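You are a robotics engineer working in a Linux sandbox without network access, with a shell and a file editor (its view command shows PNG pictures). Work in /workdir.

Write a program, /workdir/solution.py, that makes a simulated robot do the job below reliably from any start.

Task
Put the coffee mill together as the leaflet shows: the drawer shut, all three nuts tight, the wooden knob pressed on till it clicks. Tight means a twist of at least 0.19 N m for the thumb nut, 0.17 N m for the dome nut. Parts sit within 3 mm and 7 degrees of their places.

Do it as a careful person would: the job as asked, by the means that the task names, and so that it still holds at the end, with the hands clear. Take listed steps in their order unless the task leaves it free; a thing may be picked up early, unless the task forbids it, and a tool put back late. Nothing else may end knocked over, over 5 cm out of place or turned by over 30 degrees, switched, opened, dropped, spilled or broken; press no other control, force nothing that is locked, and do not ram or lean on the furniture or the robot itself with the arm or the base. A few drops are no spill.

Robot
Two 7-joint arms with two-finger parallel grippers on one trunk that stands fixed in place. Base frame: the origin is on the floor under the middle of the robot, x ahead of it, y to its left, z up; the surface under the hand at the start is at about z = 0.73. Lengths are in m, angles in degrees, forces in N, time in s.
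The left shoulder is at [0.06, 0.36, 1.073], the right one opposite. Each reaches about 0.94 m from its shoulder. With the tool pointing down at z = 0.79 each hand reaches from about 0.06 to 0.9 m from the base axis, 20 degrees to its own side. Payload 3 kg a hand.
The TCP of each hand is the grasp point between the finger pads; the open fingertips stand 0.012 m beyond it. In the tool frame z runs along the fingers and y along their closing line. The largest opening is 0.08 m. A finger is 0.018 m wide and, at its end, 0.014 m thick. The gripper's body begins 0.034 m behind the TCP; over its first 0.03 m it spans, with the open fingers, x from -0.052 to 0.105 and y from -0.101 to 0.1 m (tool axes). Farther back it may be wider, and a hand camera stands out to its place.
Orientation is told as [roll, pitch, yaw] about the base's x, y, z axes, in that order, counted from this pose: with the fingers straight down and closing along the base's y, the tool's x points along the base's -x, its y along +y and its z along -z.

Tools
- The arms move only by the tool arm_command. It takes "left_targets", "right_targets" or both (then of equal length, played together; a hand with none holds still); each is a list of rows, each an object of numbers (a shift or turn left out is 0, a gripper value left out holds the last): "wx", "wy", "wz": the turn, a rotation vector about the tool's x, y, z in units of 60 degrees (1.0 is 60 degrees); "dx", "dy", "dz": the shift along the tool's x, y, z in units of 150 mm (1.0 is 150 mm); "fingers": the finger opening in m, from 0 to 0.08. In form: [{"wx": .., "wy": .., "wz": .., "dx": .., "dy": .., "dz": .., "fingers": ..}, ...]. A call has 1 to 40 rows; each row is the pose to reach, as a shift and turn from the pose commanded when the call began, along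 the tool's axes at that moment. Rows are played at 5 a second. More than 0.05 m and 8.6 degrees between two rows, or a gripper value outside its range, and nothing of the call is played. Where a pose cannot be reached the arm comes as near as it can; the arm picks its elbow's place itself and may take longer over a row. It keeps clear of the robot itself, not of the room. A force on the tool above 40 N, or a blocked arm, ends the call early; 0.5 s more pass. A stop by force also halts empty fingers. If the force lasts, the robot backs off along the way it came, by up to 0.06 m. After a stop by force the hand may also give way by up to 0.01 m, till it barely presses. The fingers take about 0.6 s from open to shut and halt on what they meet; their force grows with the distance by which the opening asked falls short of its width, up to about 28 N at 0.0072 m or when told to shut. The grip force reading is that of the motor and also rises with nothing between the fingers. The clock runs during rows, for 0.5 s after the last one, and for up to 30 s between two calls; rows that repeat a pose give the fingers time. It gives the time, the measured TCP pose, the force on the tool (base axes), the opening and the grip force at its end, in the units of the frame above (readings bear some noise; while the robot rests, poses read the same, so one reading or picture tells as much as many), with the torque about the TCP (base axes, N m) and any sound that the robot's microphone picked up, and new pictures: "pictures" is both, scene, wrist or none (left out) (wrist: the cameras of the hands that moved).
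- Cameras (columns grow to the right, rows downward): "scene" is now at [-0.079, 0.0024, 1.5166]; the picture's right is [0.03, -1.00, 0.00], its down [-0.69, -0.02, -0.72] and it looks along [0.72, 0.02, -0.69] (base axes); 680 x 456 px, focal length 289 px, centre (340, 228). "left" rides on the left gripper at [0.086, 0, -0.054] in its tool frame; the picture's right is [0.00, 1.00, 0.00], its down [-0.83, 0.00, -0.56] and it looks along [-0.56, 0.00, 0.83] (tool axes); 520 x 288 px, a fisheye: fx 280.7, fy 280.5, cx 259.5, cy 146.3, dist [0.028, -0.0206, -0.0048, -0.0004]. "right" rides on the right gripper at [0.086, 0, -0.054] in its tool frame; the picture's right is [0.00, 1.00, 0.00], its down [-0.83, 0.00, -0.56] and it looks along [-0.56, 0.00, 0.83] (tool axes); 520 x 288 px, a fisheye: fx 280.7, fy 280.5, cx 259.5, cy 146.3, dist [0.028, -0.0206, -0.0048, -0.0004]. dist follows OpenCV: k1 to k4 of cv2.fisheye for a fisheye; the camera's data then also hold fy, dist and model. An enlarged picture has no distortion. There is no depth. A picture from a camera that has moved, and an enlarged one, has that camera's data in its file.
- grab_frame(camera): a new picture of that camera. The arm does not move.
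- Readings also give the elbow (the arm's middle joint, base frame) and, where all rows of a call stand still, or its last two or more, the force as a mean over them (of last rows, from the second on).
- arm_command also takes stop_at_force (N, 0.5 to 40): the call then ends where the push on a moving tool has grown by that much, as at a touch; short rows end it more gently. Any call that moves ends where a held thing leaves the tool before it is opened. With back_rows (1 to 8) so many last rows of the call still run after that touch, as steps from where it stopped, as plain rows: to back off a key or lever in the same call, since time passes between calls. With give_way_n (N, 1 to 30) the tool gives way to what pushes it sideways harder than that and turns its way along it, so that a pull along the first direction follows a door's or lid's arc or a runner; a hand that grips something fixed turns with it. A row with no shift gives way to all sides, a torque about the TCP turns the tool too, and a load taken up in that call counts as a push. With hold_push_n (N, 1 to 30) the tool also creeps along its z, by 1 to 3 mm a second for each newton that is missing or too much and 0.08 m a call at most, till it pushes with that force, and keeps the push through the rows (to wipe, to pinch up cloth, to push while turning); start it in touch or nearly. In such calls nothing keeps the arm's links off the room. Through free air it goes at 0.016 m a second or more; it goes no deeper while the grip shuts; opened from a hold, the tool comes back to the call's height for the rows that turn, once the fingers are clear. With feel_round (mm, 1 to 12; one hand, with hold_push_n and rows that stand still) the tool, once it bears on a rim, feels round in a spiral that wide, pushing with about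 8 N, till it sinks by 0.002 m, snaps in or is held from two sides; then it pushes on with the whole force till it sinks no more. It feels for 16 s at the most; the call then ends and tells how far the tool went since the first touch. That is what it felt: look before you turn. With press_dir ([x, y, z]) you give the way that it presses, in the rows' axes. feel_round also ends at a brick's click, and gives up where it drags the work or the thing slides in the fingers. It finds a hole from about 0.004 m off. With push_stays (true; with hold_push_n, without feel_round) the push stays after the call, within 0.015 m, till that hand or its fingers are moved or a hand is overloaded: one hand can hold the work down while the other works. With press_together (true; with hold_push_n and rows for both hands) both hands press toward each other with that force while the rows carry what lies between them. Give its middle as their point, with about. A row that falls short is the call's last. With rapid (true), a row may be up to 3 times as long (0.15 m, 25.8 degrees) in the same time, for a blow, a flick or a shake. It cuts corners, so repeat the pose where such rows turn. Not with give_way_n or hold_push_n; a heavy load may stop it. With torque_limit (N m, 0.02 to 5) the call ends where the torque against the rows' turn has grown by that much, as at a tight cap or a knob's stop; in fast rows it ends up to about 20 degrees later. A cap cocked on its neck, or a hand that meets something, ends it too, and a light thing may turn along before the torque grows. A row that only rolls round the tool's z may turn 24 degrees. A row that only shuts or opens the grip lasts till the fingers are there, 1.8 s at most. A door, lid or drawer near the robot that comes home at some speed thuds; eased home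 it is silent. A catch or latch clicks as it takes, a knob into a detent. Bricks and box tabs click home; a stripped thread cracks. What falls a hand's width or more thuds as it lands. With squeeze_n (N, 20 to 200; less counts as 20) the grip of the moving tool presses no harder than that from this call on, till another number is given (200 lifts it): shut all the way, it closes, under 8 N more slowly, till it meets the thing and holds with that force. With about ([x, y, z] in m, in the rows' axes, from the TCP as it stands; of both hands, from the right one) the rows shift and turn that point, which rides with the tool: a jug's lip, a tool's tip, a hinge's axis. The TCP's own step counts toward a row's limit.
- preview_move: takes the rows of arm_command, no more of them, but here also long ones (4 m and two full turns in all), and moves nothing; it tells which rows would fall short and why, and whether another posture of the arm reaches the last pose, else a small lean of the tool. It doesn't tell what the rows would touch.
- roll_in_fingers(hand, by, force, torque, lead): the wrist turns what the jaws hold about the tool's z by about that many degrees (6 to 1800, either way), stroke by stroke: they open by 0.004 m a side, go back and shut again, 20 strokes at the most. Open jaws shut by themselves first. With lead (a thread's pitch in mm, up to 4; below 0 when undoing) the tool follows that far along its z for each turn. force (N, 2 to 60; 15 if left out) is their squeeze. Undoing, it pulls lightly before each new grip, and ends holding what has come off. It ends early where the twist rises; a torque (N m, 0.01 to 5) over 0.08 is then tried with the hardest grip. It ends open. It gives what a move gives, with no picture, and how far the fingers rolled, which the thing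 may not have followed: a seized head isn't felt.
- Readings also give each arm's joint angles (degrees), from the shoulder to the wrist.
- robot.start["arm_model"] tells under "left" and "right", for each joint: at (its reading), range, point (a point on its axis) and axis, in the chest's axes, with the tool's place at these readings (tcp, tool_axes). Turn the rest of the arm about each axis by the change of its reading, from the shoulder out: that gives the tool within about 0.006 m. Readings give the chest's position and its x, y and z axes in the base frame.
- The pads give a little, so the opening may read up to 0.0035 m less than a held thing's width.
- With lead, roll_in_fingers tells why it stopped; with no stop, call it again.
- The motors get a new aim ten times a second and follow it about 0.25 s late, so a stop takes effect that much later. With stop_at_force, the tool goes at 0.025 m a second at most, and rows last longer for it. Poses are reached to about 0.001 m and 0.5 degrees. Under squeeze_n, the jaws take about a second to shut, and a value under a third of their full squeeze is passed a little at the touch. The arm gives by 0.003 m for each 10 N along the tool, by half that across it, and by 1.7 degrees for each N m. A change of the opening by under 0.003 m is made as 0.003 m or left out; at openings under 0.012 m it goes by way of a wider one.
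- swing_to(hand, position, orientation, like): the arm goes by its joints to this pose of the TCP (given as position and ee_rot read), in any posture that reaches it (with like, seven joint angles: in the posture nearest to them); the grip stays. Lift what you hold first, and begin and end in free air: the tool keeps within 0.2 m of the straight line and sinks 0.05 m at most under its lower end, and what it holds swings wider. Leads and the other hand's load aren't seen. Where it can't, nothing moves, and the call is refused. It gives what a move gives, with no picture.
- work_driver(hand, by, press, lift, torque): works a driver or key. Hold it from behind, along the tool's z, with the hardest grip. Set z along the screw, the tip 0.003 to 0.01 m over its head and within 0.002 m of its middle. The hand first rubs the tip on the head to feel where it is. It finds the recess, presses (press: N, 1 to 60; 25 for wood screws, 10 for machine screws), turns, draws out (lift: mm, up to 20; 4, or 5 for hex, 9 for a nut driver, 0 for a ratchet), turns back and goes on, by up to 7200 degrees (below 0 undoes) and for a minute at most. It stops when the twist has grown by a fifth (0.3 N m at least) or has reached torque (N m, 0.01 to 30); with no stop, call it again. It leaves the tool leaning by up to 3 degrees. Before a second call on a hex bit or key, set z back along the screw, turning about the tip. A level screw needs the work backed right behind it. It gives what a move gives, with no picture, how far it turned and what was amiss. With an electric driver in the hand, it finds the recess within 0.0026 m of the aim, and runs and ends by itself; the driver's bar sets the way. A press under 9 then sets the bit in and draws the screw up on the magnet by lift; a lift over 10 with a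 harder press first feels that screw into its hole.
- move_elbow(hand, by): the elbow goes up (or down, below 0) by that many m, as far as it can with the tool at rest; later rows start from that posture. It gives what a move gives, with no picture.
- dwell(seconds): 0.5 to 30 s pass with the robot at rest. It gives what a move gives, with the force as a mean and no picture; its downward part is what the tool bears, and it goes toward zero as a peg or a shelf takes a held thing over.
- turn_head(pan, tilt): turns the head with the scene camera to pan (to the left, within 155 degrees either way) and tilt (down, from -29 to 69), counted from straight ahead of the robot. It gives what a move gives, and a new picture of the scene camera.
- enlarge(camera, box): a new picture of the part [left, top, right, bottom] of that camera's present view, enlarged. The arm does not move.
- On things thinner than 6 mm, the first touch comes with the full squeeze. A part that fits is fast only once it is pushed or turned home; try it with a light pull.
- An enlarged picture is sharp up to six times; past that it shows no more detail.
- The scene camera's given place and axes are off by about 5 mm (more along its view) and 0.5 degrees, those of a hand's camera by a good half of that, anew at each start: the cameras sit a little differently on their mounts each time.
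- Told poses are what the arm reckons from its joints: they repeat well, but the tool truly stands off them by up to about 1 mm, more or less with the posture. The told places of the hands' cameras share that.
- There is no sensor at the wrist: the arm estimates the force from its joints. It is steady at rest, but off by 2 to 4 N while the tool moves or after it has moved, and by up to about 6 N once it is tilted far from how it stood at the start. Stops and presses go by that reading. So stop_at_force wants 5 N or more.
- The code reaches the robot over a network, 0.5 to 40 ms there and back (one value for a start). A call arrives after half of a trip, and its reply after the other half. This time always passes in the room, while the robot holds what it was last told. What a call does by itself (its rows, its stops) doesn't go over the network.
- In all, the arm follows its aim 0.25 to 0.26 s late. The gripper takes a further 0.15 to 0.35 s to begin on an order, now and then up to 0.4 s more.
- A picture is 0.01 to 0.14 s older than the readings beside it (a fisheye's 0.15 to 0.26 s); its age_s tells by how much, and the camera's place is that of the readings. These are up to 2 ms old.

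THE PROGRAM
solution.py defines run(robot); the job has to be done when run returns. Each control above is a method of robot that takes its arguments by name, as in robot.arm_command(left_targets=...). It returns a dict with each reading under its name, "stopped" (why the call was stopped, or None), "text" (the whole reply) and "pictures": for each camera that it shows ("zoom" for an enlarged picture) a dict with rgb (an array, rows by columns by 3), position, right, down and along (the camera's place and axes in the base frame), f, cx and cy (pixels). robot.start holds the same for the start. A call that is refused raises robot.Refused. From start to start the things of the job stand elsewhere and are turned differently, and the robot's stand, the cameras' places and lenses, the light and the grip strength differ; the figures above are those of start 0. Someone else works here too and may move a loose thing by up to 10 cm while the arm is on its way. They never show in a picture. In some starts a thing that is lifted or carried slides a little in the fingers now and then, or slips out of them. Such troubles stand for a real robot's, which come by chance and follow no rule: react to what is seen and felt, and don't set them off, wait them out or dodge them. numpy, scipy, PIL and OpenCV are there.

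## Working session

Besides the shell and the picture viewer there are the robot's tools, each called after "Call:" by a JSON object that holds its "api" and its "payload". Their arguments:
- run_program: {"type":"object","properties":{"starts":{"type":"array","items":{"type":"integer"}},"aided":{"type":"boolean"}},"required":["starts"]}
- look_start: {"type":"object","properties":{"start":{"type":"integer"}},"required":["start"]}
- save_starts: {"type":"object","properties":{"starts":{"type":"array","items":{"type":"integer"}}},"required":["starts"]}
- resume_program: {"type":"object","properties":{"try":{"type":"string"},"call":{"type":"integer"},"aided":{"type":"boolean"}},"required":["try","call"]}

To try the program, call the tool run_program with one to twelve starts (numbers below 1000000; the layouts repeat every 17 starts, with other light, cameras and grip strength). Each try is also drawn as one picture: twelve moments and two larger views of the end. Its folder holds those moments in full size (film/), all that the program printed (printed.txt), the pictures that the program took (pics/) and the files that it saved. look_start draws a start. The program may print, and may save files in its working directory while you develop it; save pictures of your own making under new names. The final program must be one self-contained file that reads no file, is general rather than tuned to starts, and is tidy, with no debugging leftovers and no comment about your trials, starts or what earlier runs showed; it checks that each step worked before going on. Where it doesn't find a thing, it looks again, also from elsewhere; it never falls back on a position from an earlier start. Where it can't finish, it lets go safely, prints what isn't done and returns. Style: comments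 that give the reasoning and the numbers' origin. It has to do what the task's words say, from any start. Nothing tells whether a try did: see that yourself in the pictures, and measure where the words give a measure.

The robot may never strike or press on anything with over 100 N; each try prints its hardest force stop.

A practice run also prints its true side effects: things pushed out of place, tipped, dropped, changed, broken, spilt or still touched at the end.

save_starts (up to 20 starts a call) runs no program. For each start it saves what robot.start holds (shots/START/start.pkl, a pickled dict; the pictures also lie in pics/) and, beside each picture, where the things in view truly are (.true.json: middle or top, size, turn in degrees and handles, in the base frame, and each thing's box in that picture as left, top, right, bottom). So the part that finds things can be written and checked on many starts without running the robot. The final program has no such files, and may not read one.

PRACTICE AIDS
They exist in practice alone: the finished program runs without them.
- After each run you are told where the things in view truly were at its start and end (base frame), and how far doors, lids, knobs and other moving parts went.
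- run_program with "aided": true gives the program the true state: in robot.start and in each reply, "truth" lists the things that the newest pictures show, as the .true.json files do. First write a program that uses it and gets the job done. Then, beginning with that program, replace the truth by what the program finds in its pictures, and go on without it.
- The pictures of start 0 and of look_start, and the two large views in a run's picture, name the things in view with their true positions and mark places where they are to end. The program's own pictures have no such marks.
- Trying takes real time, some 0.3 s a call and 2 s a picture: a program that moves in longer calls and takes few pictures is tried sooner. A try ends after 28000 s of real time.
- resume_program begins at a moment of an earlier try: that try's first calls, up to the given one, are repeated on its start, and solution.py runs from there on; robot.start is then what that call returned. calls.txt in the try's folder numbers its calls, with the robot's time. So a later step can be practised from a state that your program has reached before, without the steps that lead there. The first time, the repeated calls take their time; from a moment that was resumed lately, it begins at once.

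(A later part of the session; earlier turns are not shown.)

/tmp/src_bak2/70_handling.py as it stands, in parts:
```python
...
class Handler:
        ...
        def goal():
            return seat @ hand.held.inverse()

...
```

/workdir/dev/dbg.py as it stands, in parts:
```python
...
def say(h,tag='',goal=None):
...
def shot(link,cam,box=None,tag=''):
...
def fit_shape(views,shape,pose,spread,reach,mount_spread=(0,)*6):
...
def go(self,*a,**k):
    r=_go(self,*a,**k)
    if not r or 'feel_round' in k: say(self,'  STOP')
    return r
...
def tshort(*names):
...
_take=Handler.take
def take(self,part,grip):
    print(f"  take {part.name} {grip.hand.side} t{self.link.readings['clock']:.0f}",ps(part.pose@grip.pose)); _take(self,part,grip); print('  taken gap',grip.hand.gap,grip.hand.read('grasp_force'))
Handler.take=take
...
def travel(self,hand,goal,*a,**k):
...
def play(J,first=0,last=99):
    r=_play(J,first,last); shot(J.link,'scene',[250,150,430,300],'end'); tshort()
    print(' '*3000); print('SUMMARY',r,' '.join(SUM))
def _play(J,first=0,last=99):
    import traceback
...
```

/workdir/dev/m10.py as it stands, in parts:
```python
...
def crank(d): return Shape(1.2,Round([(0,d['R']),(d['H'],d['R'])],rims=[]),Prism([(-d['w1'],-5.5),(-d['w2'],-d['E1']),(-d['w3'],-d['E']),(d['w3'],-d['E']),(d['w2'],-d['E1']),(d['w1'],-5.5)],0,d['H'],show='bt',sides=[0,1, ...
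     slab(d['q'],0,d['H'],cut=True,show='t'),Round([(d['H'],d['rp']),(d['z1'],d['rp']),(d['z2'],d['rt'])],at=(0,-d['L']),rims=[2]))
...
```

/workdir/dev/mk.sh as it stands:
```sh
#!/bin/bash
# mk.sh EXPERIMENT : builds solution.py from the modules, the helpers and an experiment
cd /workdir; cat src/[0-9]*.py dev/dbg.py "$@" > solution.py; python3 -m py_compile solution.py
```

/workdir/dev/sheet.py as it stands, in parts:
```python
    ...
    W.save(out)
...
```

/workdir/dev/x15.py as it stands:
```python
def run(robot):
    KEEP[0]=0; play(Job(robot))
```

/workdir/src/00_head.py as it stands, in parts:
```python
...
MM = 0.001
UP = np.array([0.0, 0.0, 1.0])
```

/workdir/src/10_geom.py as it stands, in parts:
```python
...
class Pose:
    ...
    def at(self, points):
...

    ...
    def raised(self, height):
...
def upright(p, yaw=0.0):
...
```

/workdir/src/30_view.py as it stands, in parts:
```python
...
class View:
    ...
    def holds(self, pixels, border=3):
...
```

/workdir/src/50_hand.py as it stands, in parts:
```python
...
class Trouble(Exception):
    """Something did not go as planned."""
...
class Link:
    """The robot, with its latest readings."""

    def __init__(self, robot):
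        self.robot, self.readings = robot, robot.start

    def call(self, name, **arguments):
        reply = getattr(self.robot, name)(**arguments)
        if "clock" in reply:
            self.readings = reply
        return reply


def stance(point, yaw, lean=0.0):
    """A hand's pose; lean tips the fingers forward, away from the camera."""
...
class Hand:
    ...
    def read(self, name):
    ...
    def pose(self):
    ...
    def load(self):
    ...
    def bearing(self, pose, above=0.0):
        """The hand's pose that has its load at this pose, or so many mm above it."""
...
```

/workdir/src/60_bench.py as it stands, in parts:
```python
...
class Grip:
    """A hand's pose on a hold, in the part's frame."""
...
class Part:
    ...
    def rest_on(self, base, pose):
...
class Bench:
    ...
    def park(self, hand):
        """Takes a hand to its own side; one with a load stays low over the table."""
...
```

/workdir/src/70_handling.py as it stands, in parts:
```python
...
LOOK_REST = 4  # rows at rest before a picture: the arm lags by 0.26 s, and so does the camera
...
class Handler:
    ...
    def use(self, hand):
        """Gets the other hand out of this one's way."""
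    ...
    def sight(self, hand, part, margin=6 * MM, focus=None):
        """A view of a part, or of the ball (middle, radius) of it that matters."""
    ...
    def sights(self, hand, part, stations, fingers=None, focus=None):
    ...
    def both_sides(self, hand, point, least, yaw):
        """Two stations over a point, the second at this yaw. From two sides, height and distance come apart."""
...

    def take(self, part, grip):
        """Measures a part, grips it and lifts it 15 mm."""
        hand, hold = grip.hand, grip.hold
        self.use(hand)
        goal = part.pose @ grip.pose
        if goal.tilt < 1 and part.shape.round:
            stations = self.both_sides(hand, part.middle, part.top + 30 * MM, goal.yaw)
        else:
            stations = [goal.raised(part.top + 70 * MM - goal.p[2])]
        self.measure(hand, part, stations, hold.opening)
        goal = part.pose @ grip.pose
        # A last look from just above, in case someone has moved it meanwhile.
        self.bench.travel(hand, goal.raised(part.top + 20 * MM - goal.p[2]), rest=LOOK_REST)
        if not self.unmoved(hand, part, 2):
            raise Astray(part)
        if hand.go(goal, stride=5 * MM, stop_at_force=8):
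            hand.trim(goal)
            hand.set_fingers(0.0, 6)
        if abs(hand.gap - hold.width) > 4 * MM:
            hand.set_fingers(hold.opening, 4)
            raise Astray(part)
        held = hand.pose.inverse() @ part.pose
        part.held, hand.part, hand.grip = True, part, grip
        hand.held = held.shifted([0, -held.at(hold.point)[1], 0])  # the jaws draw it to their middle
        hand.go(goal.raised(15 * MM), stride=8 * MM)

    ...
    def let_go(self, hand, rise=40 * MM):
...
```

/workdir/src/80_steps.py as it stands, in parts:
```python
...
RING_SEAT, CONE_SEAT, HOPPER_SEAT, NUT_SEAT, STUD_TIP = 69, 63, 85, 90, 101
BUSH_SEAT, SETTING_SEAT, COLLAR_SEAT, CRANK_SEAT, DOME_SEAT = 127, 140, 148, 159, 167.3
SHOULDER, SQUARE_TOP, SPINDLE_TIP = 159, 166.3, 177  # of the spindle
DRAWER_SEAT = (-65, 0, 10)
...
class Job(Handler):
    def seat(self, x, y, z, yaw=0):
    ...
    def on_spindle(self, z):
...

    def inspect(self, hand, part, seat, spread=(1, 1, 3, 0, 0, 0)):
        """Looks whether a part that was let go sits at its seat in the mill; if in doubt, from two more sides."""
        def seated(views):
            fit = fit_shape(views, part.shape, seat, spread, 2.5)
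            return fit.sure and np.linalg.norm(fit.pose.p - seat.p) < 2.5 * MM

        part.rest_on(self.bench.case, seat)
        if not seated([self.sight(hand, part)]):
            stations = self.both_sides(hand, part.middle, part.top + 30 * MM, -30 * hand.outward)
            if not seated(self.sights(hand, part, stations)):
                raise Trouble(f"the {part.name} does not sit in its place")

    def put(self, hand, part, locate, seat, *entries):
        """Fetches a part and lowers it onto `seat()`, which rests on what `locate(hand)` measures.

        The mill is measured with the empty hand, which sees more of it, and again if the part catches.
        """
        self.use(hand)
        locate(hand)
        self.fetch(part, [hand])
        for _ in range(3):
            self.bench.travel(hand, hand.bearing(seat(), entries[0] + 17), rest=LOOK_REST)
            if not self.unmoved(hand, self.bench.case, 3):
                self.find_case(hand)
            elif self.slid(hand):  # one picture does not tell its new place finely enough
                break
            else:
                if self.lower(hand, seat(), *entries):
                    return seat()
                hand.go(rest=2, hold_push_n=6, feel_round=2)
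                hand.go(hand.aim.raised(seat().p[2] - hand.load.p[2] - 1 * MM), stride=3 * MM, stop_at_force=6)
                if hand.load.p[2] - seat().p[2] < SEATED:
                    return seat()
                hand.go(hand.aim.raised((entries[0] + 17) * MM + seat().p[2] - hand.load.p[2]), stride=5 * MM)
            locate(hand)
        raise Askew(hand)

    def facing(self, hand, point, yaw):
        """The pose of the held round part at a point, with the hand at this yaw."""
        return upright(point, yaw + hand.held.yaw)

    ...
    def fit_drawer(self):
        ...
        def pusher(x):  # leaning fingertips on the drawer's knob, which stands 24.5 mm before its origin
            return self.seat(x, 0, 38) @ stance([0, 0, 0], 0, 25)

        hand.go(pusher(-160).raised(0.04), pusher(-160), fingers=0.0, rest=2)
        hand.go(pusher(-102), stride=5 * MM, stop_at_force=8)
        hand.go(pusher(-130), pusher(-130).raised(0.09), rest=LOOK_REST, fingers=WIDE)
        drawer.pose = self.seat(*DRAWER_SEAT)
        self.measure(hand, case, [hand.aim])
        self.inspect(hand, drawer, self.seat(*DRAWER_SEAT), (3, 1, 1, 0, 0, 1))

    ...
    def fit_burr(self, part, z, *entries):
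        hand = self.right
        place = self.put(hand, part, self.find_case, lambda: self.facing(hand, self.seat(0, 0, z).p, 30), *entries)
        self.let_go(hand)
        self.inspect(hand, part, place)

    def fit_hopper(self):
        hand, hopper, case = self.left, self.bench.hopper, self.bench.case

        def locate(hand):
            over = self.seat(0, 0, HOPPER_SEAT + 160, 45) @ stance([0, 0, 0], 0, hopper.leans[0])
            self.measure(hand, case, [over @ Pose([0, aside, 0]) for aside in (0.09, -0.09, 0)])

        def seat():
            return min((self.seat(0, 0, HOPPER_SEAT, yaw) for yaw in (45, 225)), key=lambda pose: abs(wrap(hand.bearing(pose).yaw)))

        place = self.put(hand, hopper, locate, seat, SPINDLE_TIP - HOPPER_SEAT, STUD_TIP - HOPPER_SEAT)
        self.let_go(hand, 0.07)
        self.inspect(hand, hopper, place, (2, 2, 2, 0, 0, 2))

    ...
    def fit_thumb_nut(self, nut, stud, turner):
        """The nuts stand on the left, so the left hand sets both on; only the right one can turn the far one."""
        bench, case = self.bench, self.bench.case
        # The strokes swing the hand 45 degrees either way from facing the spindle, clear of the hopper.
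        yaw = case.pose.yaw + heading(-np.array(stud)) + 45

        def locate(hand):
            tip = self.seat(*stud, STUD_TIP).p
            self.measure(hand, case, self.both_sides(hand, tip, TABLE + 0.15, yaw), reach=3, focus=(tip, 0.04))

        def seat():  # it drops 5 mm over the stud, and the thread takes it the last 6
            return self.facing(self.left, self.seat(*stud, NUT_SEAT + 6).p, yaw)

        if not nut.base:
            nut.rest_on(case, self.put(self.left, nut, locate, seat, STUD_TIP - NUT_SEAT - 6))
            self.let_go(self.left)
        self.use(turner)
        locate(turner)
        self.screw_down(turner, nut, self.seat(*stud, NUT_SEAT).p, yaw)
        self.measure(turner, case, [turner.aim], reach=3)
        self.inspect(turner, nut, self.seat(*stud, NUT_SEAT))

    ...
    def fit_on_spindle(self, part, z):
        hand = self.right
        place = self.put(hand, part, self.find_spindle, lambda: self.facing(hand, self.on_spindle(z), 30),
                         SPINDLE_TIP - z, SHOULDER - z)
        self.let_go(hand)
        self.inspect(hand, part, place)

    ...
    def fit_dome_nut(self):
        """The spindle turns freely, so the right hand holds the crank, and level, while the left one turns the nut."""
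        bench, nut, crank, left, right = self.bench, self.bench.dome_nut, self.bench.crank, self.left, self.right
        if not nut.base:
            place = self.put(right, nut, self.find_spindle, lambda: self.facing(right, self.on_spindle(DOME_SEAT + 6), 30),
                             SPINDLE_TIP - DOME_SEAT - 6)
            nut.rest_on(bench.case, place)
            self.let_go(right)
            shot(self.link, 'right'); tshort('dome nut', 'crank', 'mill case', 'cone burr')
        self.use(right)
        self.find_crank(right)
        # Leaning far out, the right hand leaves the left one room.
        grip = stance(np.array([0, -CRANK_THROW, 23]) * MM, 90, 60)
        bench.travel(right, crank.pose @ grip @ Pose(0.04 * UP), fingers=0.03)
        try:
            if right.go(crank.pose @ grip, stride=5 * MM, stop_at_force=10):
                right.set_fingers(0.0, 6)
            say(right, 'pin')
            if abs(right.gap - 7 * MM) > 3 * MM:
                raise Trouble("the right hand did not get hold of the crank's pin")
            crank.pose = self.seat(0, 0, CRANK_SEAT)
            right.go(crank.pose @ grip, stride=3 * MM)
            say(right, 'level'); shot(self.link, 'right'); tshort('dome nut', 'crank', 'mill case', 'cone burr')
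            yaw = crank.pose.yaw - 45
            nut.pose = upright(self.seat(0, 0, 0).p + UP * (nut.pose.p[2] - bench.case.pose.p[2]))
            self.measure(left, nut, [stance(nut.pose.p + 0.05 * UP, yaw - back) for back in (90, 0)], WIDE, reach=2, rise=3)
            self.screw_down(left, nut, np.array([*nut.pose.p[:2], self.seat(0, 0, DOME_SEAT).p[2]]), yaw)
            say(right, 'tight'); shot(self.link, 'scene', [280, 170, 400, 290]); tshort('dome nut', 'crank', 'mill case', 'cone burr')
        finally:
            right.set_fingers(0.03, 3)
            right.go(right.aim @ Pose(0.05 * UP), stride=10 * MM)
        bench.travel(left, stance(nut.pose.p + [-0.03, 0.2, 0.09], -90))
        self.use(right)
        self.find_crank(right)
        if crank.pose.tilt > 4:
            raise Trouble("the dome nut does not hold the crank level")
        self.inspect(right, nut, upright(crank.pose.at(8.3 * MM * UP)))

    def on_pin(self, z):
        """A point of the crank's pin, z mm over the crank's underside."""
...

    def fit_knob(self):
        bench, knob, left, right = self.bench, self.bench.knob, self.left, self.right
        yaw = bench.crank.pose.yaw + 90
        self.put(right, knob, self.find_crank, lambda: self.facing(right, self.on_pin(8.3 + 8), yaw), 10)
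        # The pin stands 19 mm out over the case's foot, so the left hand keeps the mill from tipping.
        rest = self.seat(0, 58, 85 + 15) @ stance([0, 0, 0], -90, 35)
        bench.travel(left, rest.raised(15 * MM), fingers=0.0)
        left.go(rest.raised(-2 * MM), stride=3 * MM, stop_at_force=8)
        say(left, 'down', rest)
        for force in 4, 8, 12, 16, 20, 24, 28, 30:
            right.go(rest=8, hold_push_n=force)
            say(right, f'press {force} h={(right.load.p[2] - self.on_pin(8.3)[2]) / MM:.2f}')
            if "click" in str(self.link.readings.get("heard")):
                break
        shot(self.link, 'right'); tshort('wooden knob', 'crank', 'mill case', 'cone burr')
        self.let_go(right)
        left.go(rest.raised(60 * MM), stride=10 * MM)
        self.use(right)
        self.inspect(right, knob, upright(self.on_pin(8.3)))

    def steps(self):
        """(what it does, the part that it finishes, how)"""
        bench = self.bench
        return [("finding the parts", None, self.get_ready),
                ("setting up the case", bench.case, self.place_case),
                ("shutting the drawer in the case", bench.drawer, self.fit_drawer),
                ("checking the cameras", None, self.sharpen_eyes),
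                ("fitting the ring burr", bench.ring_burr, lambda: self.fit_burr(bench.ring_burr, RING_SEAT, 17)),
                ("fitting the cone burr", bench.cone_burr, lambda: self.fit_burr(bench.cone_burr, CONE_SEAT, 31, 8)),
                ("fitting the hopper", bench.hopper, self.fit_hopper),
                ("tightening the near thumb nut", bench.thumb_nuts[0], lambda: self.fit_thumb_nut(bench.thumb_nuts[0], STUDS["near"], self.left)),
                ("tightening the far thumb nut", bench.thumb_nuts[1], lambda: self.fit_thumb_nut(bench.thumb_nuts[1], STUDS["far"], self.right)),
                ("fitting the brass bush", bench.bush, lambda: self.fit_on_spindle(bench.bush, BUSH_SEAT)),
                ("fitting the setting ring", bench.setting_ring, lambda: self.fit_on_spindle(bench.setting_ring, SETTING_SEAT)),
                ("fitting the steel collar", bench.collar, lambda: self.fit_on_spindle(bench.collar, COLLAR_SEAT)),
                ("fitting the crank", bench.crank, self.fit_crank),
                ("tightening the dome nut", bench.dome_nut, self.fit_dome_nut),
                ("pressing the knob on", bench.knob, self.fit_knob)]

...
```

View /workdir/pics/sheet.png

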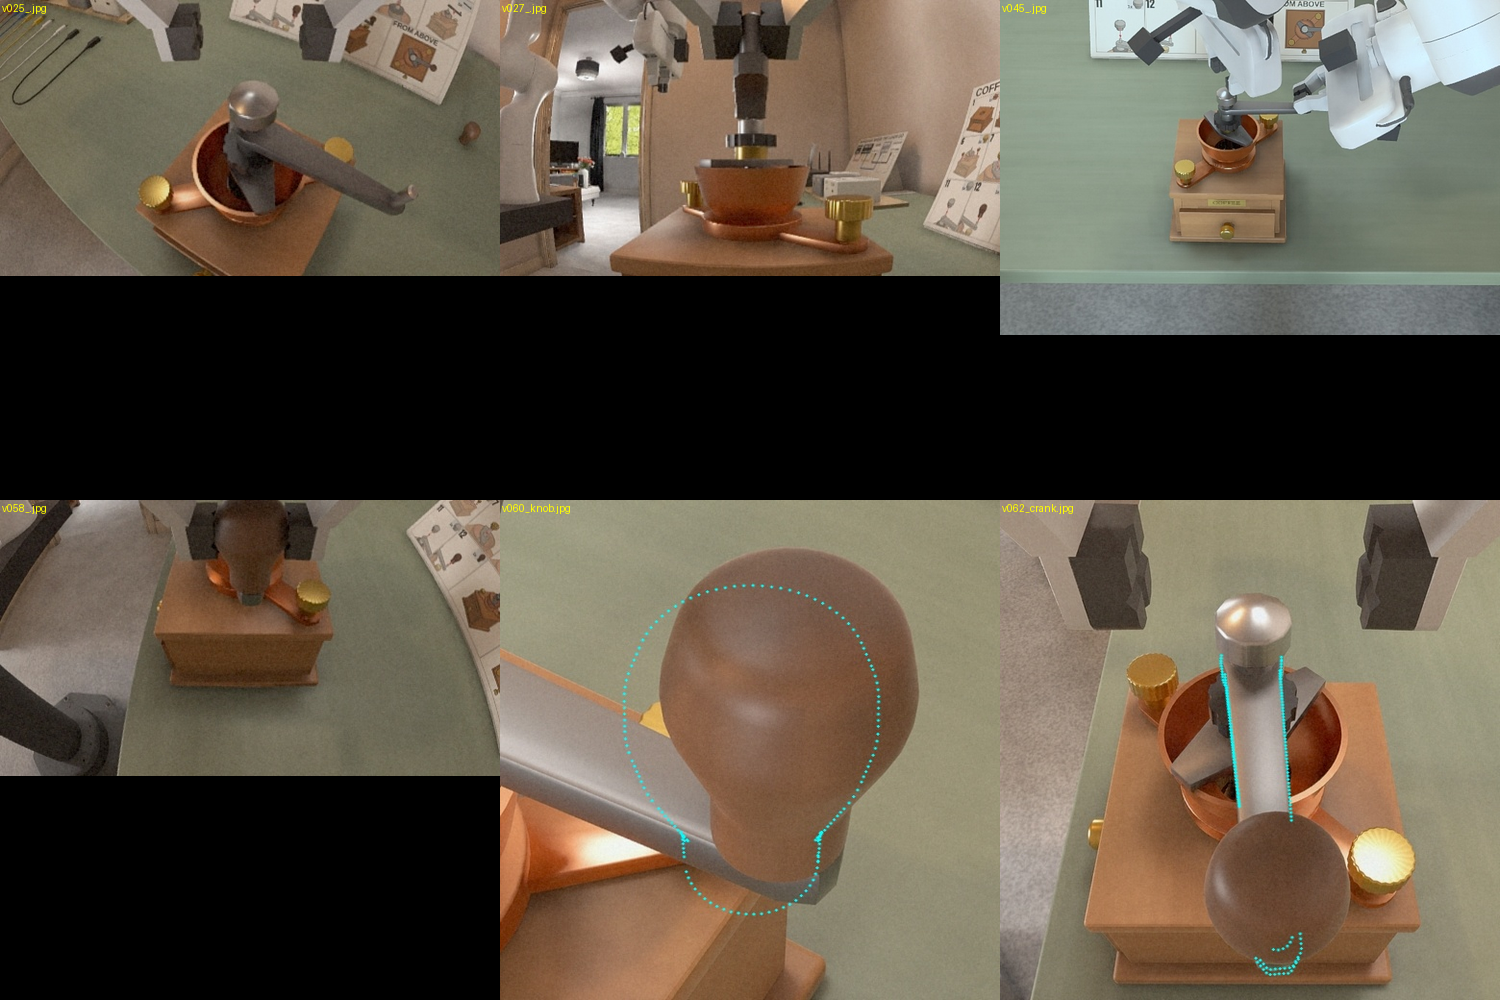

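```bash
cd /workdir; python3 - <<'E'
def sub(f,a,b):
    s=open(f).read(); assert s.count(a)==1,(f,a,s.count(a))
    open(f,'w').write(s.replace(a,b))
sub('src/50_hand.py','''        self.robot, self.readings = robot, robot.start
''','''        self.robot, self.readings, self.sounds = robot, robot.start, ""
''')
sub('src/50_hand.py','''            self.readings = reply
        return reply''','''            self.readings = reply
        self.sounds += str(reply.get("heard") or "")
        return reply''')
sub('src/50_hand.py','"""The robot, with its latest readings."""','"""The robot, with its latest readings and what it has heard."""')
H='src/70_handling.py'
sub(H,'''    def take(self, part, grip):
        """Measures a part, grips it and lifts it 15 mm."""''','''    def take(self, part, grip, lift=15 * MM):
        """Measures a part, grips it and lifts it."""''')
sub(H,"hand.go(goal.raised(15 * MM), stride=8 * MM)","hand.go(goal.raised(lift), stride=8 * MM)")
S='src/80_steps.py'
s=open(S).read()
a=s.index("    def inspect"); b=s.index("    def put(")
s=s[:a]+'''    def inspect(self, hand, part, spread=(1, 1, 3, 0, 0, 0)):
        """Looks whether a part in the mill sits where it was put; if in doubt, from two more sides."""
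        def seated(views):
            fit = fit_shape(views, part.shape, part.pose, spread, 2.5)
            return fit.sure and np.linalg.norm(fit.pose.p - part.pose.p) < 2.5 * MM

        if not seated([self.sight(hand, part)]):
            stations = self.both_sides(hand, part.middle, part.top + 30 * MM, -30 * hand.outward)
            if not seated(self.sights(hand, part, stations)):
                raise Trouble(f"the {part.name} does not sit in its place")

'''+s[b:]
s=s.replace('''    def facing(self''','''    def install(self, hand, part, locate, seat, *entries):
        """Puts a part on and lets it go; if it is on already, only measures the mill anew."""
        if part.base:
            self.use(hand)
            locate(hand)
        else:
            place = self.put(hand, part, locate, seat, *entries)
            self.let_go(hand)
            part.rest_on(self.bench.case, place)

    def facing(self''')
open(S,'w').write(s)
sub(S,"self.inspect(hand, drawer, self.seat(*DRAWER_SEAT), (3, 1, 1, 0, 0, 1))","self.inspect(hand, drawer, (3, 1, 1, 0, 0, 1))")
sub(S,'''        place = self.put(hand, part, self.find_case, lambda: self.facing(hand, self.seat(0, 0, z).p, 30), *entries)
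        self.let_go(hand)
        self.inspect(hand, part, place)''','''        self.install(hand, part, self.find_case, lambda: self.facing(hand, self.seat(0, 0, z).p, 30), *entries)
        self.inspect(hand, part)''')
sub(S,'''        place = self.put(hand, hopper, locate, seat, SPINDLE_TIP - HOPPER_SEAT, STUD_TIP - HOPPER_SEAT)
        self.let_go(hand, 0.07)
        self.inspect(hand, hopper, place, (2, 2, 2, 0, 0, 2))''','''        self.install(hand, hopper, locate, seat, SPINDLE_TIP - HOPPER_SEAT, STUD_TIP - HOPPER_SEAT)
        hand.go(hand.aim.raised(30 * MM), rest=LOOK_REST)
        self.inspect(hand, hopper, (2, 2, 2, 0, 0, 2))''')
sub(S,'''            nut.rest_on(case, self.put(self.left, nut, locate, seat, STUD_TIP - NUT_SEAT - 6))
            self.let_go(self.left)
''','''            self.install(self.left, nut, locate, seat, STUD_TIP - NUT_SEAT - 6)
''')
sub(S,"self.inspect(turner, nut, self.seat(*stud, NUT_SEAT))","self.inspect(turner, nut)")
sub(S,'''        place = self.put(hand, part, self.find_spindle, lambda: self.facing(hand, self.on_spindle(z), 30),
                         SPINDLE_TIP - z, SHOULDER - z)
        self.let_go(hand)
        self.inspect(hand, part, place)''','''        self.install(hand, part, self.find_spindle, lambda: self.facing(hand, self.on_spindle(z), 30),
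                     SPINDLE_TIP - z, SHOULDER - z)
        self.inspect(hand, part)''')
sub(S,'''            place = self.put(right, nut, self.find_spindle, lambda: self.facing(right, self.on_spindle(DOME_SEAT + 6), 30),
                             SPINDLE_TIP - DOME_SEAT - 6)
            nut.rest_on(bench.case, place)
            self.let_go(right)
            shot(self.link, 'right'); tshort('dome nut', 'crank', 'mill case', 'cone burr')
''','''            self.install(right, nut, self.find_spindle, lambda: self.facing(right, self.on_spindle(DOME_SEAT + 5), 30),
                         SPINDLE_TIP - DOME_SEAT - 5)
''')
sub(S,"            say(right, 'pin')\n","")
sub(S,"            say(right, 'level'); shot(self.link, 'right'); tshort('dome nut', 'crank', 'mill case', 'cone burr')\n","")
sub(S,"            say(right, 'tight'); shot(self.link, 'scene', [280, 170, 400, 290]); tshort('dome nut', 'crank', 'mill case', 'cone burr')\n","")
sub(S,"        self.inspect(right, nut, upright(crank.pose.at(8.3 * MM * UP)))","        nut.pose = upright(crank.pose.at(8.3 * MM * UP))\n        self.inspect(right, nut)")
sub(S,"127, 140, 148, 159, 167.3","127, 140, 148, 158.5, 166.5")
s=open(S).read()
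a=s.index("    def fit_knob"); b=s.index("    def steps")
s=s[:a]+'''    def fit_knob(self):
        bench, knob, left, right = self.bench, self.bench.knob, self.left, self.right
        yaw = bench.crank.pose.yaw + 90
        if not knob.base:  # it slides on freely till 1.3 mm short of the crank's arm
            self.put(right, knob, self.find_crank, lambda: self.facing(right, self.on_pin(8.3 + 4), yaw), 14)
            knob.rest_on(bench.case, right.load)
            self.link.sounds = ""
        if "snap" not in self.link.sounds:
            if not right.part:
                hold = knob.holds[0]
                self.take(knob, Grip(right, hold, stance(hold.point, yaw - knob.pose.yaw)), lift=0)
            self.press_knob()
        self.use(right)
        self.inspect(right, knob, (2, 2, 3, 0, 0, 0))

    def press_knob(self):
        left, right = self.left, self.right
        # The pin stands 19 mm out over the case's foot, so the left hand keeps the mill from tipping.
        rest = self.seat(0, 58, HOPPER_SEAT + 15) @ stance([0, 0, 0], -90, 35)
        home = right.bearing(upright(self.on_pin(8.3), right.load.yaw))
        try:
            self.bench.travel(left, rest.raised(15 * MM), fingers=0.0)
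            left.go(rest.raised(-2 * MM), stride=3 * MM, stop_at_force=8)
            for force in range(6, 31, 4):  # a push fit takes 5 to 25 N
                right.go(rest=8, hold_push_n=force)
                if "snap" in self.link.sounds:
                    break
            right.go(home, stride=2 * MM, rest=1)  # the crank has turned a little under the push
        finally:
            self.let_go(right)
            left.go(left.aim.raised(45 * MM), stride=10 * MM)
        if "snap" not in self.link.sounds:
            raise Trouble("the knob did not click")

'''+s[b:]
open(S,'w').write(s)
sub('dev/dbg.py',"def take(self,part,grip):","def take(self,part,grip,**k):")
sub('dev/dbg.py',"_take(self,part,grip);","_take(self,part,grip,**k);")
sub('dev/dbg.py',"r=_play(J,first,last); shot","r=_play(J,first,last)\n    if r: J.bench.park(J.left); J.bench.park(J.right)\n    shot")
sub('dev/dbg.py',"if not r or 'feel_round' in k:","if not r or 'hold_push_n' in k:")
E
grep -n "say(\|shot(\|tshort" src/*.py; dev/mk.sh dev/x15.py
```

```text
(no output)
```

Call:
{"api": "run_program", "payload": {"starts": [0,1,2,3,4,12], "aided": true}}

```text
start 0: the program ran to its end; ended at 1296 s after 748 calls; force stops 1, the hardest at 62 N; side effects: none; picture: runs/033_start0/film.png
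truly, at the start (base frame, m): mill case middle [0.783, -0.041, 0.78], turned -117.0 degrees; mill drawer middle [0.632, 0.194, 0.753], turned -83.0 degrees; ring burr middle [0.616, -0.068, 0.742], turned -84.0 degrees; cone burr middle [0.604, -0.199, 0.787], turned -89.0 degrees; copper hopper middle [0.818, 0.169, 0.753], turned -71.0 degrees; brass bush middle [0.634, -0.135, 0.736], turned -117.0 degrees; setting ring middle [0.693, -0.293, 0.734], turned -83.0 degrees; steel collar middle [0.605, -0.297, 0.735], turned -72.0 degrees; crank middle [0.747, -0.256, 0.743], turned -93.0 degrees; thumb nut middle [0.596, 0.309, 0.741], turned -80.0 degrees; thumb nut middle [0.763, 0.297, 0.741], turned -89.0 degrees; dome nut middle [0.779, -0.36, 0.741], turned -83.0 degrees; wooden knob middle [0.927, -0.17, 0.75], turned -80.0 degrees
truly, at the end (base frame, m): mill case middle [0.648, 0.095, 0.78], turned -98.0 degrees; mill drawer middle [0.627, 0.098, 0.763], turned -98.0 degrees; ring burr middle [0.648, 0.095, 0.811], turned -99.0 degrees; cone burr middle [0.648, 0.095, 0.85], turned -92.0 degrees; copper hopper middle [0.648, 0.096, 0.838], turned 127.0 degrees; brass bush middle [0.648, 0.095, 0.863], turned -110.0 degrees; setting ring middle [0.632, -0.153, 0.734], turned -116.0 degrees; steel collar middle [0.605, -0.297, 0.735], turned -72.0 degrees; crank middle [0.747, -0.256, 0.743], turned -93.0 degrees; thumb nut middle [0.69, 0.038, 0.831], turned 108.0 degrees; thumb nut middle [0.606, 0.152, 0.831], turned -82.0 degrees; dome nut middle [0.779, -0.36, 0.741], turned -83.0 degrees; wooden knob middle [0.927, -0.17, 0.75], turned -80.0 degrees; black lead middle [0.656, 0.534, 0.732]; black plug middle [0.778, 0.486, 0.736], turned -90.0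 degrees
                                                                                                                                                                                                                                                                                                                                                                                                                                                                                                                                                                                                                                                                                                                                                                                                                                                                                                                                                                                                                                                                                                                                                                                                                                                                                                                                                                                                                                                                                                                                                                                                                                                                                                                                                                                                                                                                                                                                                                   
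SUMMARY False #0:0 #1:103 #2:163 #3:202 #4:255 [a hand did not get where it was sent] [the ring burr was not where it should be] [a hand met something on its way up] [the ring burr was not where it should be] #5:445 #6:493 #7:555 #8:773 #9:978 [the brass bush does not sit in its place] [the brass bush does not sit in its place] [the brass bush does not sit in its place] #10:1112 [the cone burr was not where it should be] [the cone burr was not where it should be] [the cone burr was not where it should be] [the setting ring was not where it should be] Astray('the cone burr was not where it should be')

start 1: the program ran to its end; ended at 1076 s after 596 calls; force stops 0; side effects: none; picture: runs/033_start1/film.png
truly, at the start (base frame, m): mill case middle [0.773, -0.035, 0.78], turned -112.0 degrees; mill drawer middle [0.639, 0.166, 0.753], turned -93.0 degrees; ring burr middle [0.591, -0.078, 0.742], turned -87.0 degrees; cone burr middle [0.586, -0.162, 0.787], turned -127.0 degrees; copper hopper middle [0.811, 0.218, 0.753], turned -69.0 degrees; brass bush middle [0.701, -0.209, 0.736], turned -74.0 degrees; setting ring middle [0.701, -0.263, 0.734], turned -90.0 degrees; steel collar middle [0.743, -0.332, 0.735], turned -84.0 degrees; crank middle [0.777, -0.215, 0.743], turned -65.0 degrees; thumb nut middle [0.62, 0.338, 0.741], turned -102.0 degrees; thumb nut middle [0.636, 0.284, 0.741], turned -59.0 degrees; dome nut middle [0.912, -0.351, 0.741], turned -126.0 degrees; wooden knob middle [0.878, -0.272, 0.75], turned -129.0 degrees
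truly, at the end (base frame, m): mill case middle [0.65, 0.083, 0.78], turned -93.0 degrees; mill drawer middle [0.629, 0.084, 0.763], turned -93.0 degrees; ring burr middle [0.65, 0.083, 0.811], turned -111.0 degrees; cone burr middle [0.65, 0.083, 0.85], turned -121.0 degrees; copper hopper middle [0.65, 0.084, 0.838], turned 132.0 degrees; brass bush middle [0.65, 0.083, 0.863], turned -97.0 degrees; setting ring middle [0.701, -0.263, 0.734], turned -90.0 degrees; steel collar middle [0.743, -0.332, 0.735], turned -84.0 degrees; crank middle [0.777, -0.215, 0.743], turned -65.0 degrees; thumb nut middle [0.603, 0.136, 0.831], turned -78.0 degrees; thumb nut middle [0.697, 0.03, 0.831], turned 133.0 degrees; dome nut middle [0.912, -0.351, 0.741], turned -126.0 degrees; wooden knob middle [0.878, -0.272, 0.75], turned -129.0 degrees; black lead middle [0.656, 0.534, 0.732]; leaflet middle [1.045, 0.027, 0.863], turned -99.0 degrees; black plug middle [0.778, 0.486, 0.736], turned -90.0 degrees
                                                                                                                                                                                                                                                                                                                                                                                                                                                                                                                                                                                                                                                                                                                                                                                                                                                                                                                                                                                                                                                                                                                                                                                                                                                                                                                                                                                                                                          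                                                                                                                                                                                                                                                                                                                                                                                                                                                                                                                                                                                                                                                                                                                                                                                            
SUMMARY False #0:0 #1:103 #2:164 #3:202 #4:253 [the ring burr was not where it should be] #5:349 #6:401 #7:469 #8:676 #9:915 [the brass bush does not sit in its place] [the brass bush does not sit in its place] [the brass bush does not sit in its place] [the brass bush does not sit in its place] Trouble('the brass bush does not sit in its place')

start 2: the program ran to its end; ended at 276 s after 156 calls; force stops 0; side effects: mill drawer is still touched; picture: runs/033_start2/film.png
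truly, at the start (base frame, m): mill case middle [0.823, -0.011, 0.78], turned -86.0 degrees; mill drawer middle [0.637, 0.117, 0.753], turned -79.0 degrees; ring burr middle [0.576, -0.057, 0.742], turned -88.0 degrees; cone burr middle [0.649, -0.253, 0.787], turned -98.0 degrees; copper hopper middle [0.818, 0.242, 0.753], turned -80.0 degrees; brass bush middle [0.69, -0.189, 0.736], turned -71.0 degrees; setting ring middle [0.704, -0.278, 0.734], turned -89.0 degrees; steel collar middle [0.598, -0.255, 0.735], turned -53.0 degrees; crank middle [0.777, -0.171, 0.743], turned -74.0 degrees; thumb nut middle [0.6, 0.258, 0.741], turned -124.0 degrees; thumb nut middle [0.704, 0.345, 0.741], turned -55.0 degrees; dome nut middle [0.753, -0.319, 0.741], turned -81.0 degrees; wooden knob middle [0.804, -0.276, 0.75], turned -77.0 degrees
truly, at the end (base frame, m): mill case middle [0.744, 0.036, 0.78], turned -84.0 degrees; mill drawer middle [0.645, 0.283, 0.816], turned -79.0 degrees; ring burr middle [0.576, -0.057, 0.742], turned -88.0 degrees; cone burr middle [0.649, -0.253, 0.787], turned -98.0 degrees; copper hopper middle [0.818, 0.242, 0.753], turned -80.0 degrees; brass bush middle [0.69, -0.189, 0.736], turned -71.0 degrees; setting ring middle [0.704, -0.278, 0.734], turned -89.0 degrees; steel collar middle [0.598, -0.255, 0.735], turned -53.0 degrees; crank middle [0.777, -0.171, 0.743], turned -74.0 degrees; thumb nut middle [0.6, 0.258, 0.741], turned -124.0 degrees; thumb nut middle [0.704, 0.345, 0.741], turned -55.0 degrees; dome nut middle [0.753, -0.319, 0.741], turned -81.0 degrees; wooden knob middle [0.804, -0.276, 0.75], turned -77.0 degrees; black lead middle [0.656, 0.534, 0.732]; black plug middle [0.778, 0.486, 0.736], turned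 -90.0 degrees; leaflet middle [1.035, -0.066, 0.863], turned -90.0 degrees
                                                                                                                                                                                                                                                                                                                                                                                                                                                                                                                                                                                                                                                                                                                                                                                                                                                                                                                                                                                                                                                                                                                                                                                                                                                                                                                                                                                                                                                                                                                                                                                                                                                                                                                                                                                                                                                                                                                                                                                                                                                                                                                                                                                                                                                                                                                                                                  
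SUMMARY False #0:0 #1:109 [a hand did not get where it was sent] [the case was not where it should be] [the case was not where it should be] [the case was not where it should be] Astray('the case was not where it should be')

start 3: the program ran to its end; ended at 976 s after 593 calls; force stops 0; side effects: none; picture: runs/033_start3/film.png
truly, at the start (base frame, m): mill case middle [0.776, -0.028, 0.78], turned -107.0 degrees; mill drawer middle [0.671, 0.177, 0.753], turned -86.0 degrees; ring burr middle [0.633, -0.186, 0.742], turned -76.0 degrees; cone burr middle [0.599, -0.295, 0.787], turned -102.0 degrees; copper hopper middle [0.821, 0.211, 0.753], turned -76.0 degrees; brass bush middle [0.711, -0.175, 0.736], turned -94.0 degrees; setting ring middle [0.71, -0.275, 0.734], turned -95.0 degrees; steel collar middle [0.565, -0.221, 0.735], turned -122.0 degrees; crank middle [0.795, -0.213, 0.743], turned -94.0 degrees; thumb nut middle [0.613, 0.286, 0.741], turned -89.0 degrees; thumb nut middle [0.702, 0.339, 0.741], turned -82.0 degrees; dome nut middle [0.773, -0.402, 0.741], turned -115.0 degrees; wooden knob middle [0.887, -0.171, 0.75], turned -86.0 degrees; leaflet middle [1.019, 0.025, 0.863], turned -92.0 degrees; black plug middle [0.778, 0.486, 0.736], turned -90.0 degrees
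truly, at the end (base frame, m): mill case middle [0.651, 0.03, 0.78], turned -91.0 degrees; mill drawer middle [0.63, 0.03, 0.763], turned -91.0 degrees; ring burr middle [0.652, 0.03, 0.811], turned -76.0 degrees; cone burr middle [0.651, 0.031, 0.85], turned -95.0 degrees; copper hopper middle [0.652, 0.03, 0.838], turned 134.0 degrees; brass bush middle [0.711, -0.175, 0.736], turned -94.0 degrees; setting ring middle [0.71, -0.275, 0.734], turned -95.0 degrees; steel collar middle [0.565, -0.221, 0.735], turned -122.0 degrees; crank middle [0.795, -0.213, 0.743], turned -94.0 degrees; thumb nut middle [0.645, 0.319, 0.742], turned 145.0 degrees; thumb nut middle [0.602, 0.081, 0.831], turned -55.0 degrees; dome nut middle [0.773, -0.402, 0.741], turned -115.0 degrees; wooden knob middle [0.887, -0.171, 0.75], turned -86.0 degrees; black plug middle [0.778, 0.486, 0.736], turned -90.0 degrees; black lead middle [0.656, 0.534, 0.732]; black plug middle [0.778, 0.582, 0.736], turned -90.0 degrees
                                                                                                                                                                                                                                                                                                                                                                                                                                                                                                                                                                                                                                                                                                                                                                                                                                                                                                                                                                                                                                                                                                                                                                                                                                                                                                                                                                                                                                        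                                                                                                                                                                                                                                                                                                                                                                                                                                                                                                                                                                                                                                                                                                                                                                  
SUMMARY False #0:0 #1:99 #2:157 #3:196 #4:246 #5:294 #6:343 [the case was not where it should be] [the hopper was not where it should be] #7:525 #8:763 [the thumb nut was not where it should be] [the thumb nut did not go in as it was held] [the thumb nut was not where it should be] [the thumb nut was not where it should be] Astray('the thumb nut was not where it should be')

start 4: the program ran to its end; ended at 237 s after 128 calls; force stops 0; side effects: mill drawer is still touched; picture: runs/033_start4/film.png
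truly, at the start (base frame, m): mill case middle [0.766, 0.008, 0.78], turned -91.0 degrees; mill drawer middle [0.655, 0.194, 0.753], turned -76.0 degrees; ring burr middle [0.608, -0.154, 0.742], turned -98.0 degrees; cone burr middle [0.579, -0.23, 0.787], turned -82.0 degrees; copper hopper middle [0.841, 0.193, 0.753], turned -93.0 degrees; brass bush middle [0.727, -0.205, 0.736], turned -94.0 degrees; setting ring middle [0.649, -0.245, 0.734], turned -61.0 degrees; steel collar middle [0.654, -0.304, 0.735], turned -111.0 degrees; crank middle [0.801, -0.217, 0.743], turned -100.0 degrees; thumb nut middle [0.621, 0.303, 0.741], turned -60.0 degrees; thumb nut middle [0.772, 0.319, 0.741], turned -68.0 degrees; dome nut middle [0.819, -0.354, 0.741], turned -96.0 degrees; wooden knob middle [0.741, -0.132, 0.75], turned -121.0 degrees
truly, at the end (base frame, m): mill case middle [0.696, 0.047, 0.78], turned -107.0 degrees; mill drawer middle [0.635, 0.278, 0.817], turned -90.0 degrees; ring burr middle [0.608, -0.154, 0.742], turned -98.0 degrees; cone burr middle [0.579, -0.23, 0.787], turned -82.0 degrees; copper hopper middle [0.841, 0.193, 0.753], turned -93.0 degrees; brass bush middle [0.727, -0.205, 0.736], turned -94.0 degrees; setting ring middle [0.649, -0.245, 0.734], turned -61.0 degrees; steel collar middle [0.654, -0.304, 0.735], turned -111.0 degrees; crank middle [0.801, -0.217, 0.743], turned -100.0 degrees; thumb nut middle [0.621, 0.303, 0.741], turned -60.0 degrees; thumb nut middle [0.772, 0.319, 0.741], turned -68.0 degrees; dome nut middle [0.819, -0.354, 0.741], turned -96.0 degrees; wooden knob middle [0.741, -0.132, 0.75], turned -121.0 degrees; black lead middle [0.656, 0.534, 0.732]; black plug middle [0.778, 0.486, 0.736],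 turned -90.0 degrees; black plug middle [0.777, 0.582, 0.736], turned -90.0 degrees
                                                                                                                                                                                                                                                                                                                                                                                                                                                                                                                                                                                                                                                                                                                                                                                                                                                                                                                                                                                                                                                                                                                                                                                                                                                                                                                                                                                                                                                                                                                                                                                                                                                                                                                                                                                                                                                                                                                                                                                                                                                                                                                                                                                                                                                                                                                                                                                                           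                                           
SUMMARY False #0:0 #1:100 #2:159 [the case was not where it should be] TypeError("unsupported operand type(s) for @: 'NoneType' and 'Pose'")

start 12: the program ran to its end; ended at 1624 s after 836 calls; force stops 0; side effects: mill crank is still touched; picture: runs/033_start12/film.png
truly, at the start (base frame, m): mill case middle [0.773, -0.026, 0.78], turned -87.0 degrees; mill drawer middle [0.636, 0.144, 0.753], turned -77.0 degrees; ring burr middle [0.584, -0.113, 0.742], turned -103.0 degrees; cone burr middle [0.623, -0.258, 0.787], turned -102.0 degrees; copper hopper middle [0.808, 0.236, 0.753], turned -80.0 degrees; brass bush middle [0.821, -0.134, 0.736], turned -98.0 degrees; setting ring middle [0.635, -0.183, 0.734], turned -89.0 degrees; steel collar middle [0.7, -0.311, 0.735], turned -73.0 degrees; crank middle [0.88, -0.117, 0.743], turned -90.0 degrees; thumb nut middle [0.703, 0.359, 0.741], turned -129.0 degrees; thumb nut middle [0.694, 0.279, 0.741], turned -88.0 degrees; dome nut middle [0.806, -0.259, 0.741], turned -113.0 degrees; wooden knob middle [0.796, -0.191, 0.75], turned -88.0 degrees
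truly, at the end (base frame, m): mill case middle [0.648, 0.051, 0.78], turned -92.0 degrees; mill drawer middle [0.626, 0.051, 0.763], turned -92.0 degrees; ring burr middle [0.647, 0.05, 0.811], turned -100.0 degrees; cone burr middle [0.647, 0.051, 0.85], turned -99.0 degrees; copper hopper middle [0.647, 0.05, 0.838], turned 133.0 degrees; setting ring middle [0.647, 0.05, 0.874], turned -158.0 degrees; steel collar middle [0.647, 0.05, 0.883], turned -62.0 degrees; crank middle [0.646, 0.03, 0.926], turned -92.0 degrees; thumb nut middle [0.696, -0.001, 0.831], turned 76.0 degrees; thumb nut middle [0.599, 0.102, 0.831], turned -85.0 degrees; dome nut middle [0.806, -0.259, 0.741], turned -113.0 degrees; wooden knob middle [0.796, -0.191, 0.75], turned -88.0 degrees; black lead middle [0.656, 0.534, 0.732]; black plug middle [0.778, 0.486, 0.736], turned -90.0 degrees; leaflet middle [1.06, -0.089, 0.863], turned -77.0 degrees
                                                                                                                                                                                                                                                                                                                                                                                                                                                                                                                                                                                                                                                                                                                                                                                                                                                                                                                                                                                                                                                                                                                                                                                                                                                                                                                                                                                                                                                                                                            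                                                                                                                                                                                                                                                                                                                                                                                                                                                                                                                                                                                                                                                        
SUMMARY False #0:0 #1:104 #2:160 #3:198 #4:248 #5:296 #6:343 #7:412 [the thumb nut does not come tight] #8:996 #9:1195 #10:1263 [the setting ring was not where it should be] #11:1365 #12:1420 [the cone burr was not where it should be] [the cone burr was not where it should be] [the cone burr was not where it should be] [the cone burr was not where it should be] Astray('the cone burr was not where it should be')
```

```bash
cd /workdir; cat > dev/lg.sh <<'E'
#!/bin/bash
# lg.sh RUN_START FROM_STEP FIRST LAST [WIDTH]: a compact piece of a log
sed -n "/^#$2 /,\$p" /workdir/runs/$1/printed.txt | grep -v '^ *$' | grep -v elbow | sed -e 's/ r\[-\?0.0, -\?0.0, / y/; s/ d\[[^]]*\]//; s/ stopped in row/ row/; s/(\(left\|right\) hand)//' | awk '{k=$2 substr($3,1,5)} $1 ~ /^fit/ && k==p {next} {p=k; print}' | sed -n "$3,$4p" | cut -c1-${5:-190}
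E
chmod +x dev/lg.sh; dev/lg.sh 033_start2 1 1 22 230; echo; dev/lg.sh 033_start4 1 1 24
```

```text
#1 setting up the case
  take drawer left t109 (611.55,164.01,766.00 r[0.0, -15.0, 10.82])
  fit[7] drawer (594.69,108.26,730.06 y10.8]) sup[0.85]
  taken gap 0.0048 26.4
  take case right t140 (826.23,-53.68,819.00 r[0.0, -15.0, 4.31])
  fit[10] case (822.24,-9.86,729.87 y4.25]) sup[0.84]
  taken gap 0.0486 25.5
  STOP r t160 (704.30,21.50,840.30 r[0.1, -15.1, 1.3]) F[-0.4, 0.7, 1.1] T[0.0, 0.05, -0.14] gap 0.0379 0.1 row 8 : the held thing left the tool; the commanded pose is now the measured one
  MISS r t160 (704.30,21.50,840.30 r[0.1, -15.1, 1.3]) err [54.43, -34.0, 1.27] [0.19, -0.1, 1.4] F[-0.4, 0.7, 1.1] T[0.0, 0.05, -0.14] gap 0.0379 0.1 row 8 : the held thing left the tool; the commanded pose is now the measured on
   joints [44.6, 47.5, -15.6, 88.4, 5.9, 32.5, 29.3] clock: 160.2 left_position: [0.62, 0.3304, 0.83] left_ee_rot: [0.3, -14.9, 10.8] left_contact_force: [-1.5, -1.3, -1.2] left_ft_torque: [-0.11, -0.2, -0.11] left_finger_gap: 0.0
a hand did not get where it was sent; trying again
  RECOVER t160 call 81
the case was not where it should be; trying again
  RECOVER t162 call 84
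   T mill case [0.744, 0.036, 0.78] yaw 6.0 tilt 0 [0.73, 0.831]
  survey t194 ['case MISSING']
the case was not where it should be; trying again
  RECOVER t194 call 111
   T mill case [0.744, 0.036, 0.78] yaw 6.0 tilt 0 [0.73, 0.831]
  survey t237 ['case MISSING']
the case was not where it should be; trying again
  RECOVER t237 call 137

#1 setting up the case
  take drawer left t100 (626.27,240.57,766.00 r[0.0, -15.0, 14.15])
  fit[7] drawer (612.25,183.18,730.10 y14.07]) sup[0.86]
  taken gap 0.0046 33.2
  take case right t128 (764.07,-35.76,819.00 y-0.92])
  fit[10] case (765.00,7.70,729.84 y-0.92]) sup[0.9]
  fit[11] case (764.99,7.71,729.85 y-0.92]) sup[0.89]
  fit[12] case (765.25,7.79,729.70 y-0.9]) sup[0.92]
  taken gap 0.0484 32.6
  load[13] case (-0.23,44.34,-89.03 r[-0.1, 0.1, 0.08]) seen d [-0.16, 0.53, -0.22] [-0.2, 0.13, 0.23] [0.84, 0.84, 0.73] across 1.15  gap 0.0484
  lowered case: -0.16 above, F [0.0, 1.9, -2.4]
   T mill case [0.651, 0.031, 0.78] yaw 0.0 tilt 0 [0.73, 0.831]
== state 1 call 79 t 158.8 cpu 43
#2 shutting the drawer in the case
  fit[14] case (651.54,30.91,729.95 y0.04]) sup[0.71, 0.75]
  load[16] drawer (-36.46,-51.88,-27.47 r[-0.11, 14.9, -0.06]) seen d [-0.06, 0.17, -0.0] [0.22, -0.03, -0.07] [0.77, 0.72, 0.57] across 0.38  gap 0.0046
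  fit[17] case (650.65,31.84,729.01 y-0.62]) sup[0.42]
the case was not where it should be; trying again
  RECOVER t186 call 96
   T mill case [0.652, 0.031, 0.78] yaw 0.0 tilt 0 [0.73, 0.831]
  survey t221 ['case MISSING']
Traceback (most recent call last):
  File "solution.py", line 1907, in _play
    try: J.attempt(step)
```

```bash
cd /workdir; R=runs/033_start4; ls $R | grep '^v' | tail -9 | tr '\n' ' '; ls runs/033_start2 | grep '^v' | sed -n 10,19p | tr '\n' ' '; python3 dev/sheet.py 4 400 $R/v017_case.jpg $R/v019_plan.jpg $R/v020_plan.jpg $R/v021_plan.jpg runs/033_start2/v015_plan.jpg runs/033_start2/v016_plan.jpg runs/033_start2/v017_plan.jpg runs/033_start2/v018_plan.jpg
```

```text
v016_held.jpg v017_case.jpg v018_recover.jpg v019_plan.jpg v020_plan.jpg v021_plan.jpg v022_plan.jpg v023_fail.jpg v024_end.jpg v010_case.jpg v011_case.jpg v012_case.jpg v013_recover.jpg v014_recover.jpg v015_plan.jpg v016_plan.jpg v017_plan.jpg v018_plan.jpg v019_recover.jpg 
```

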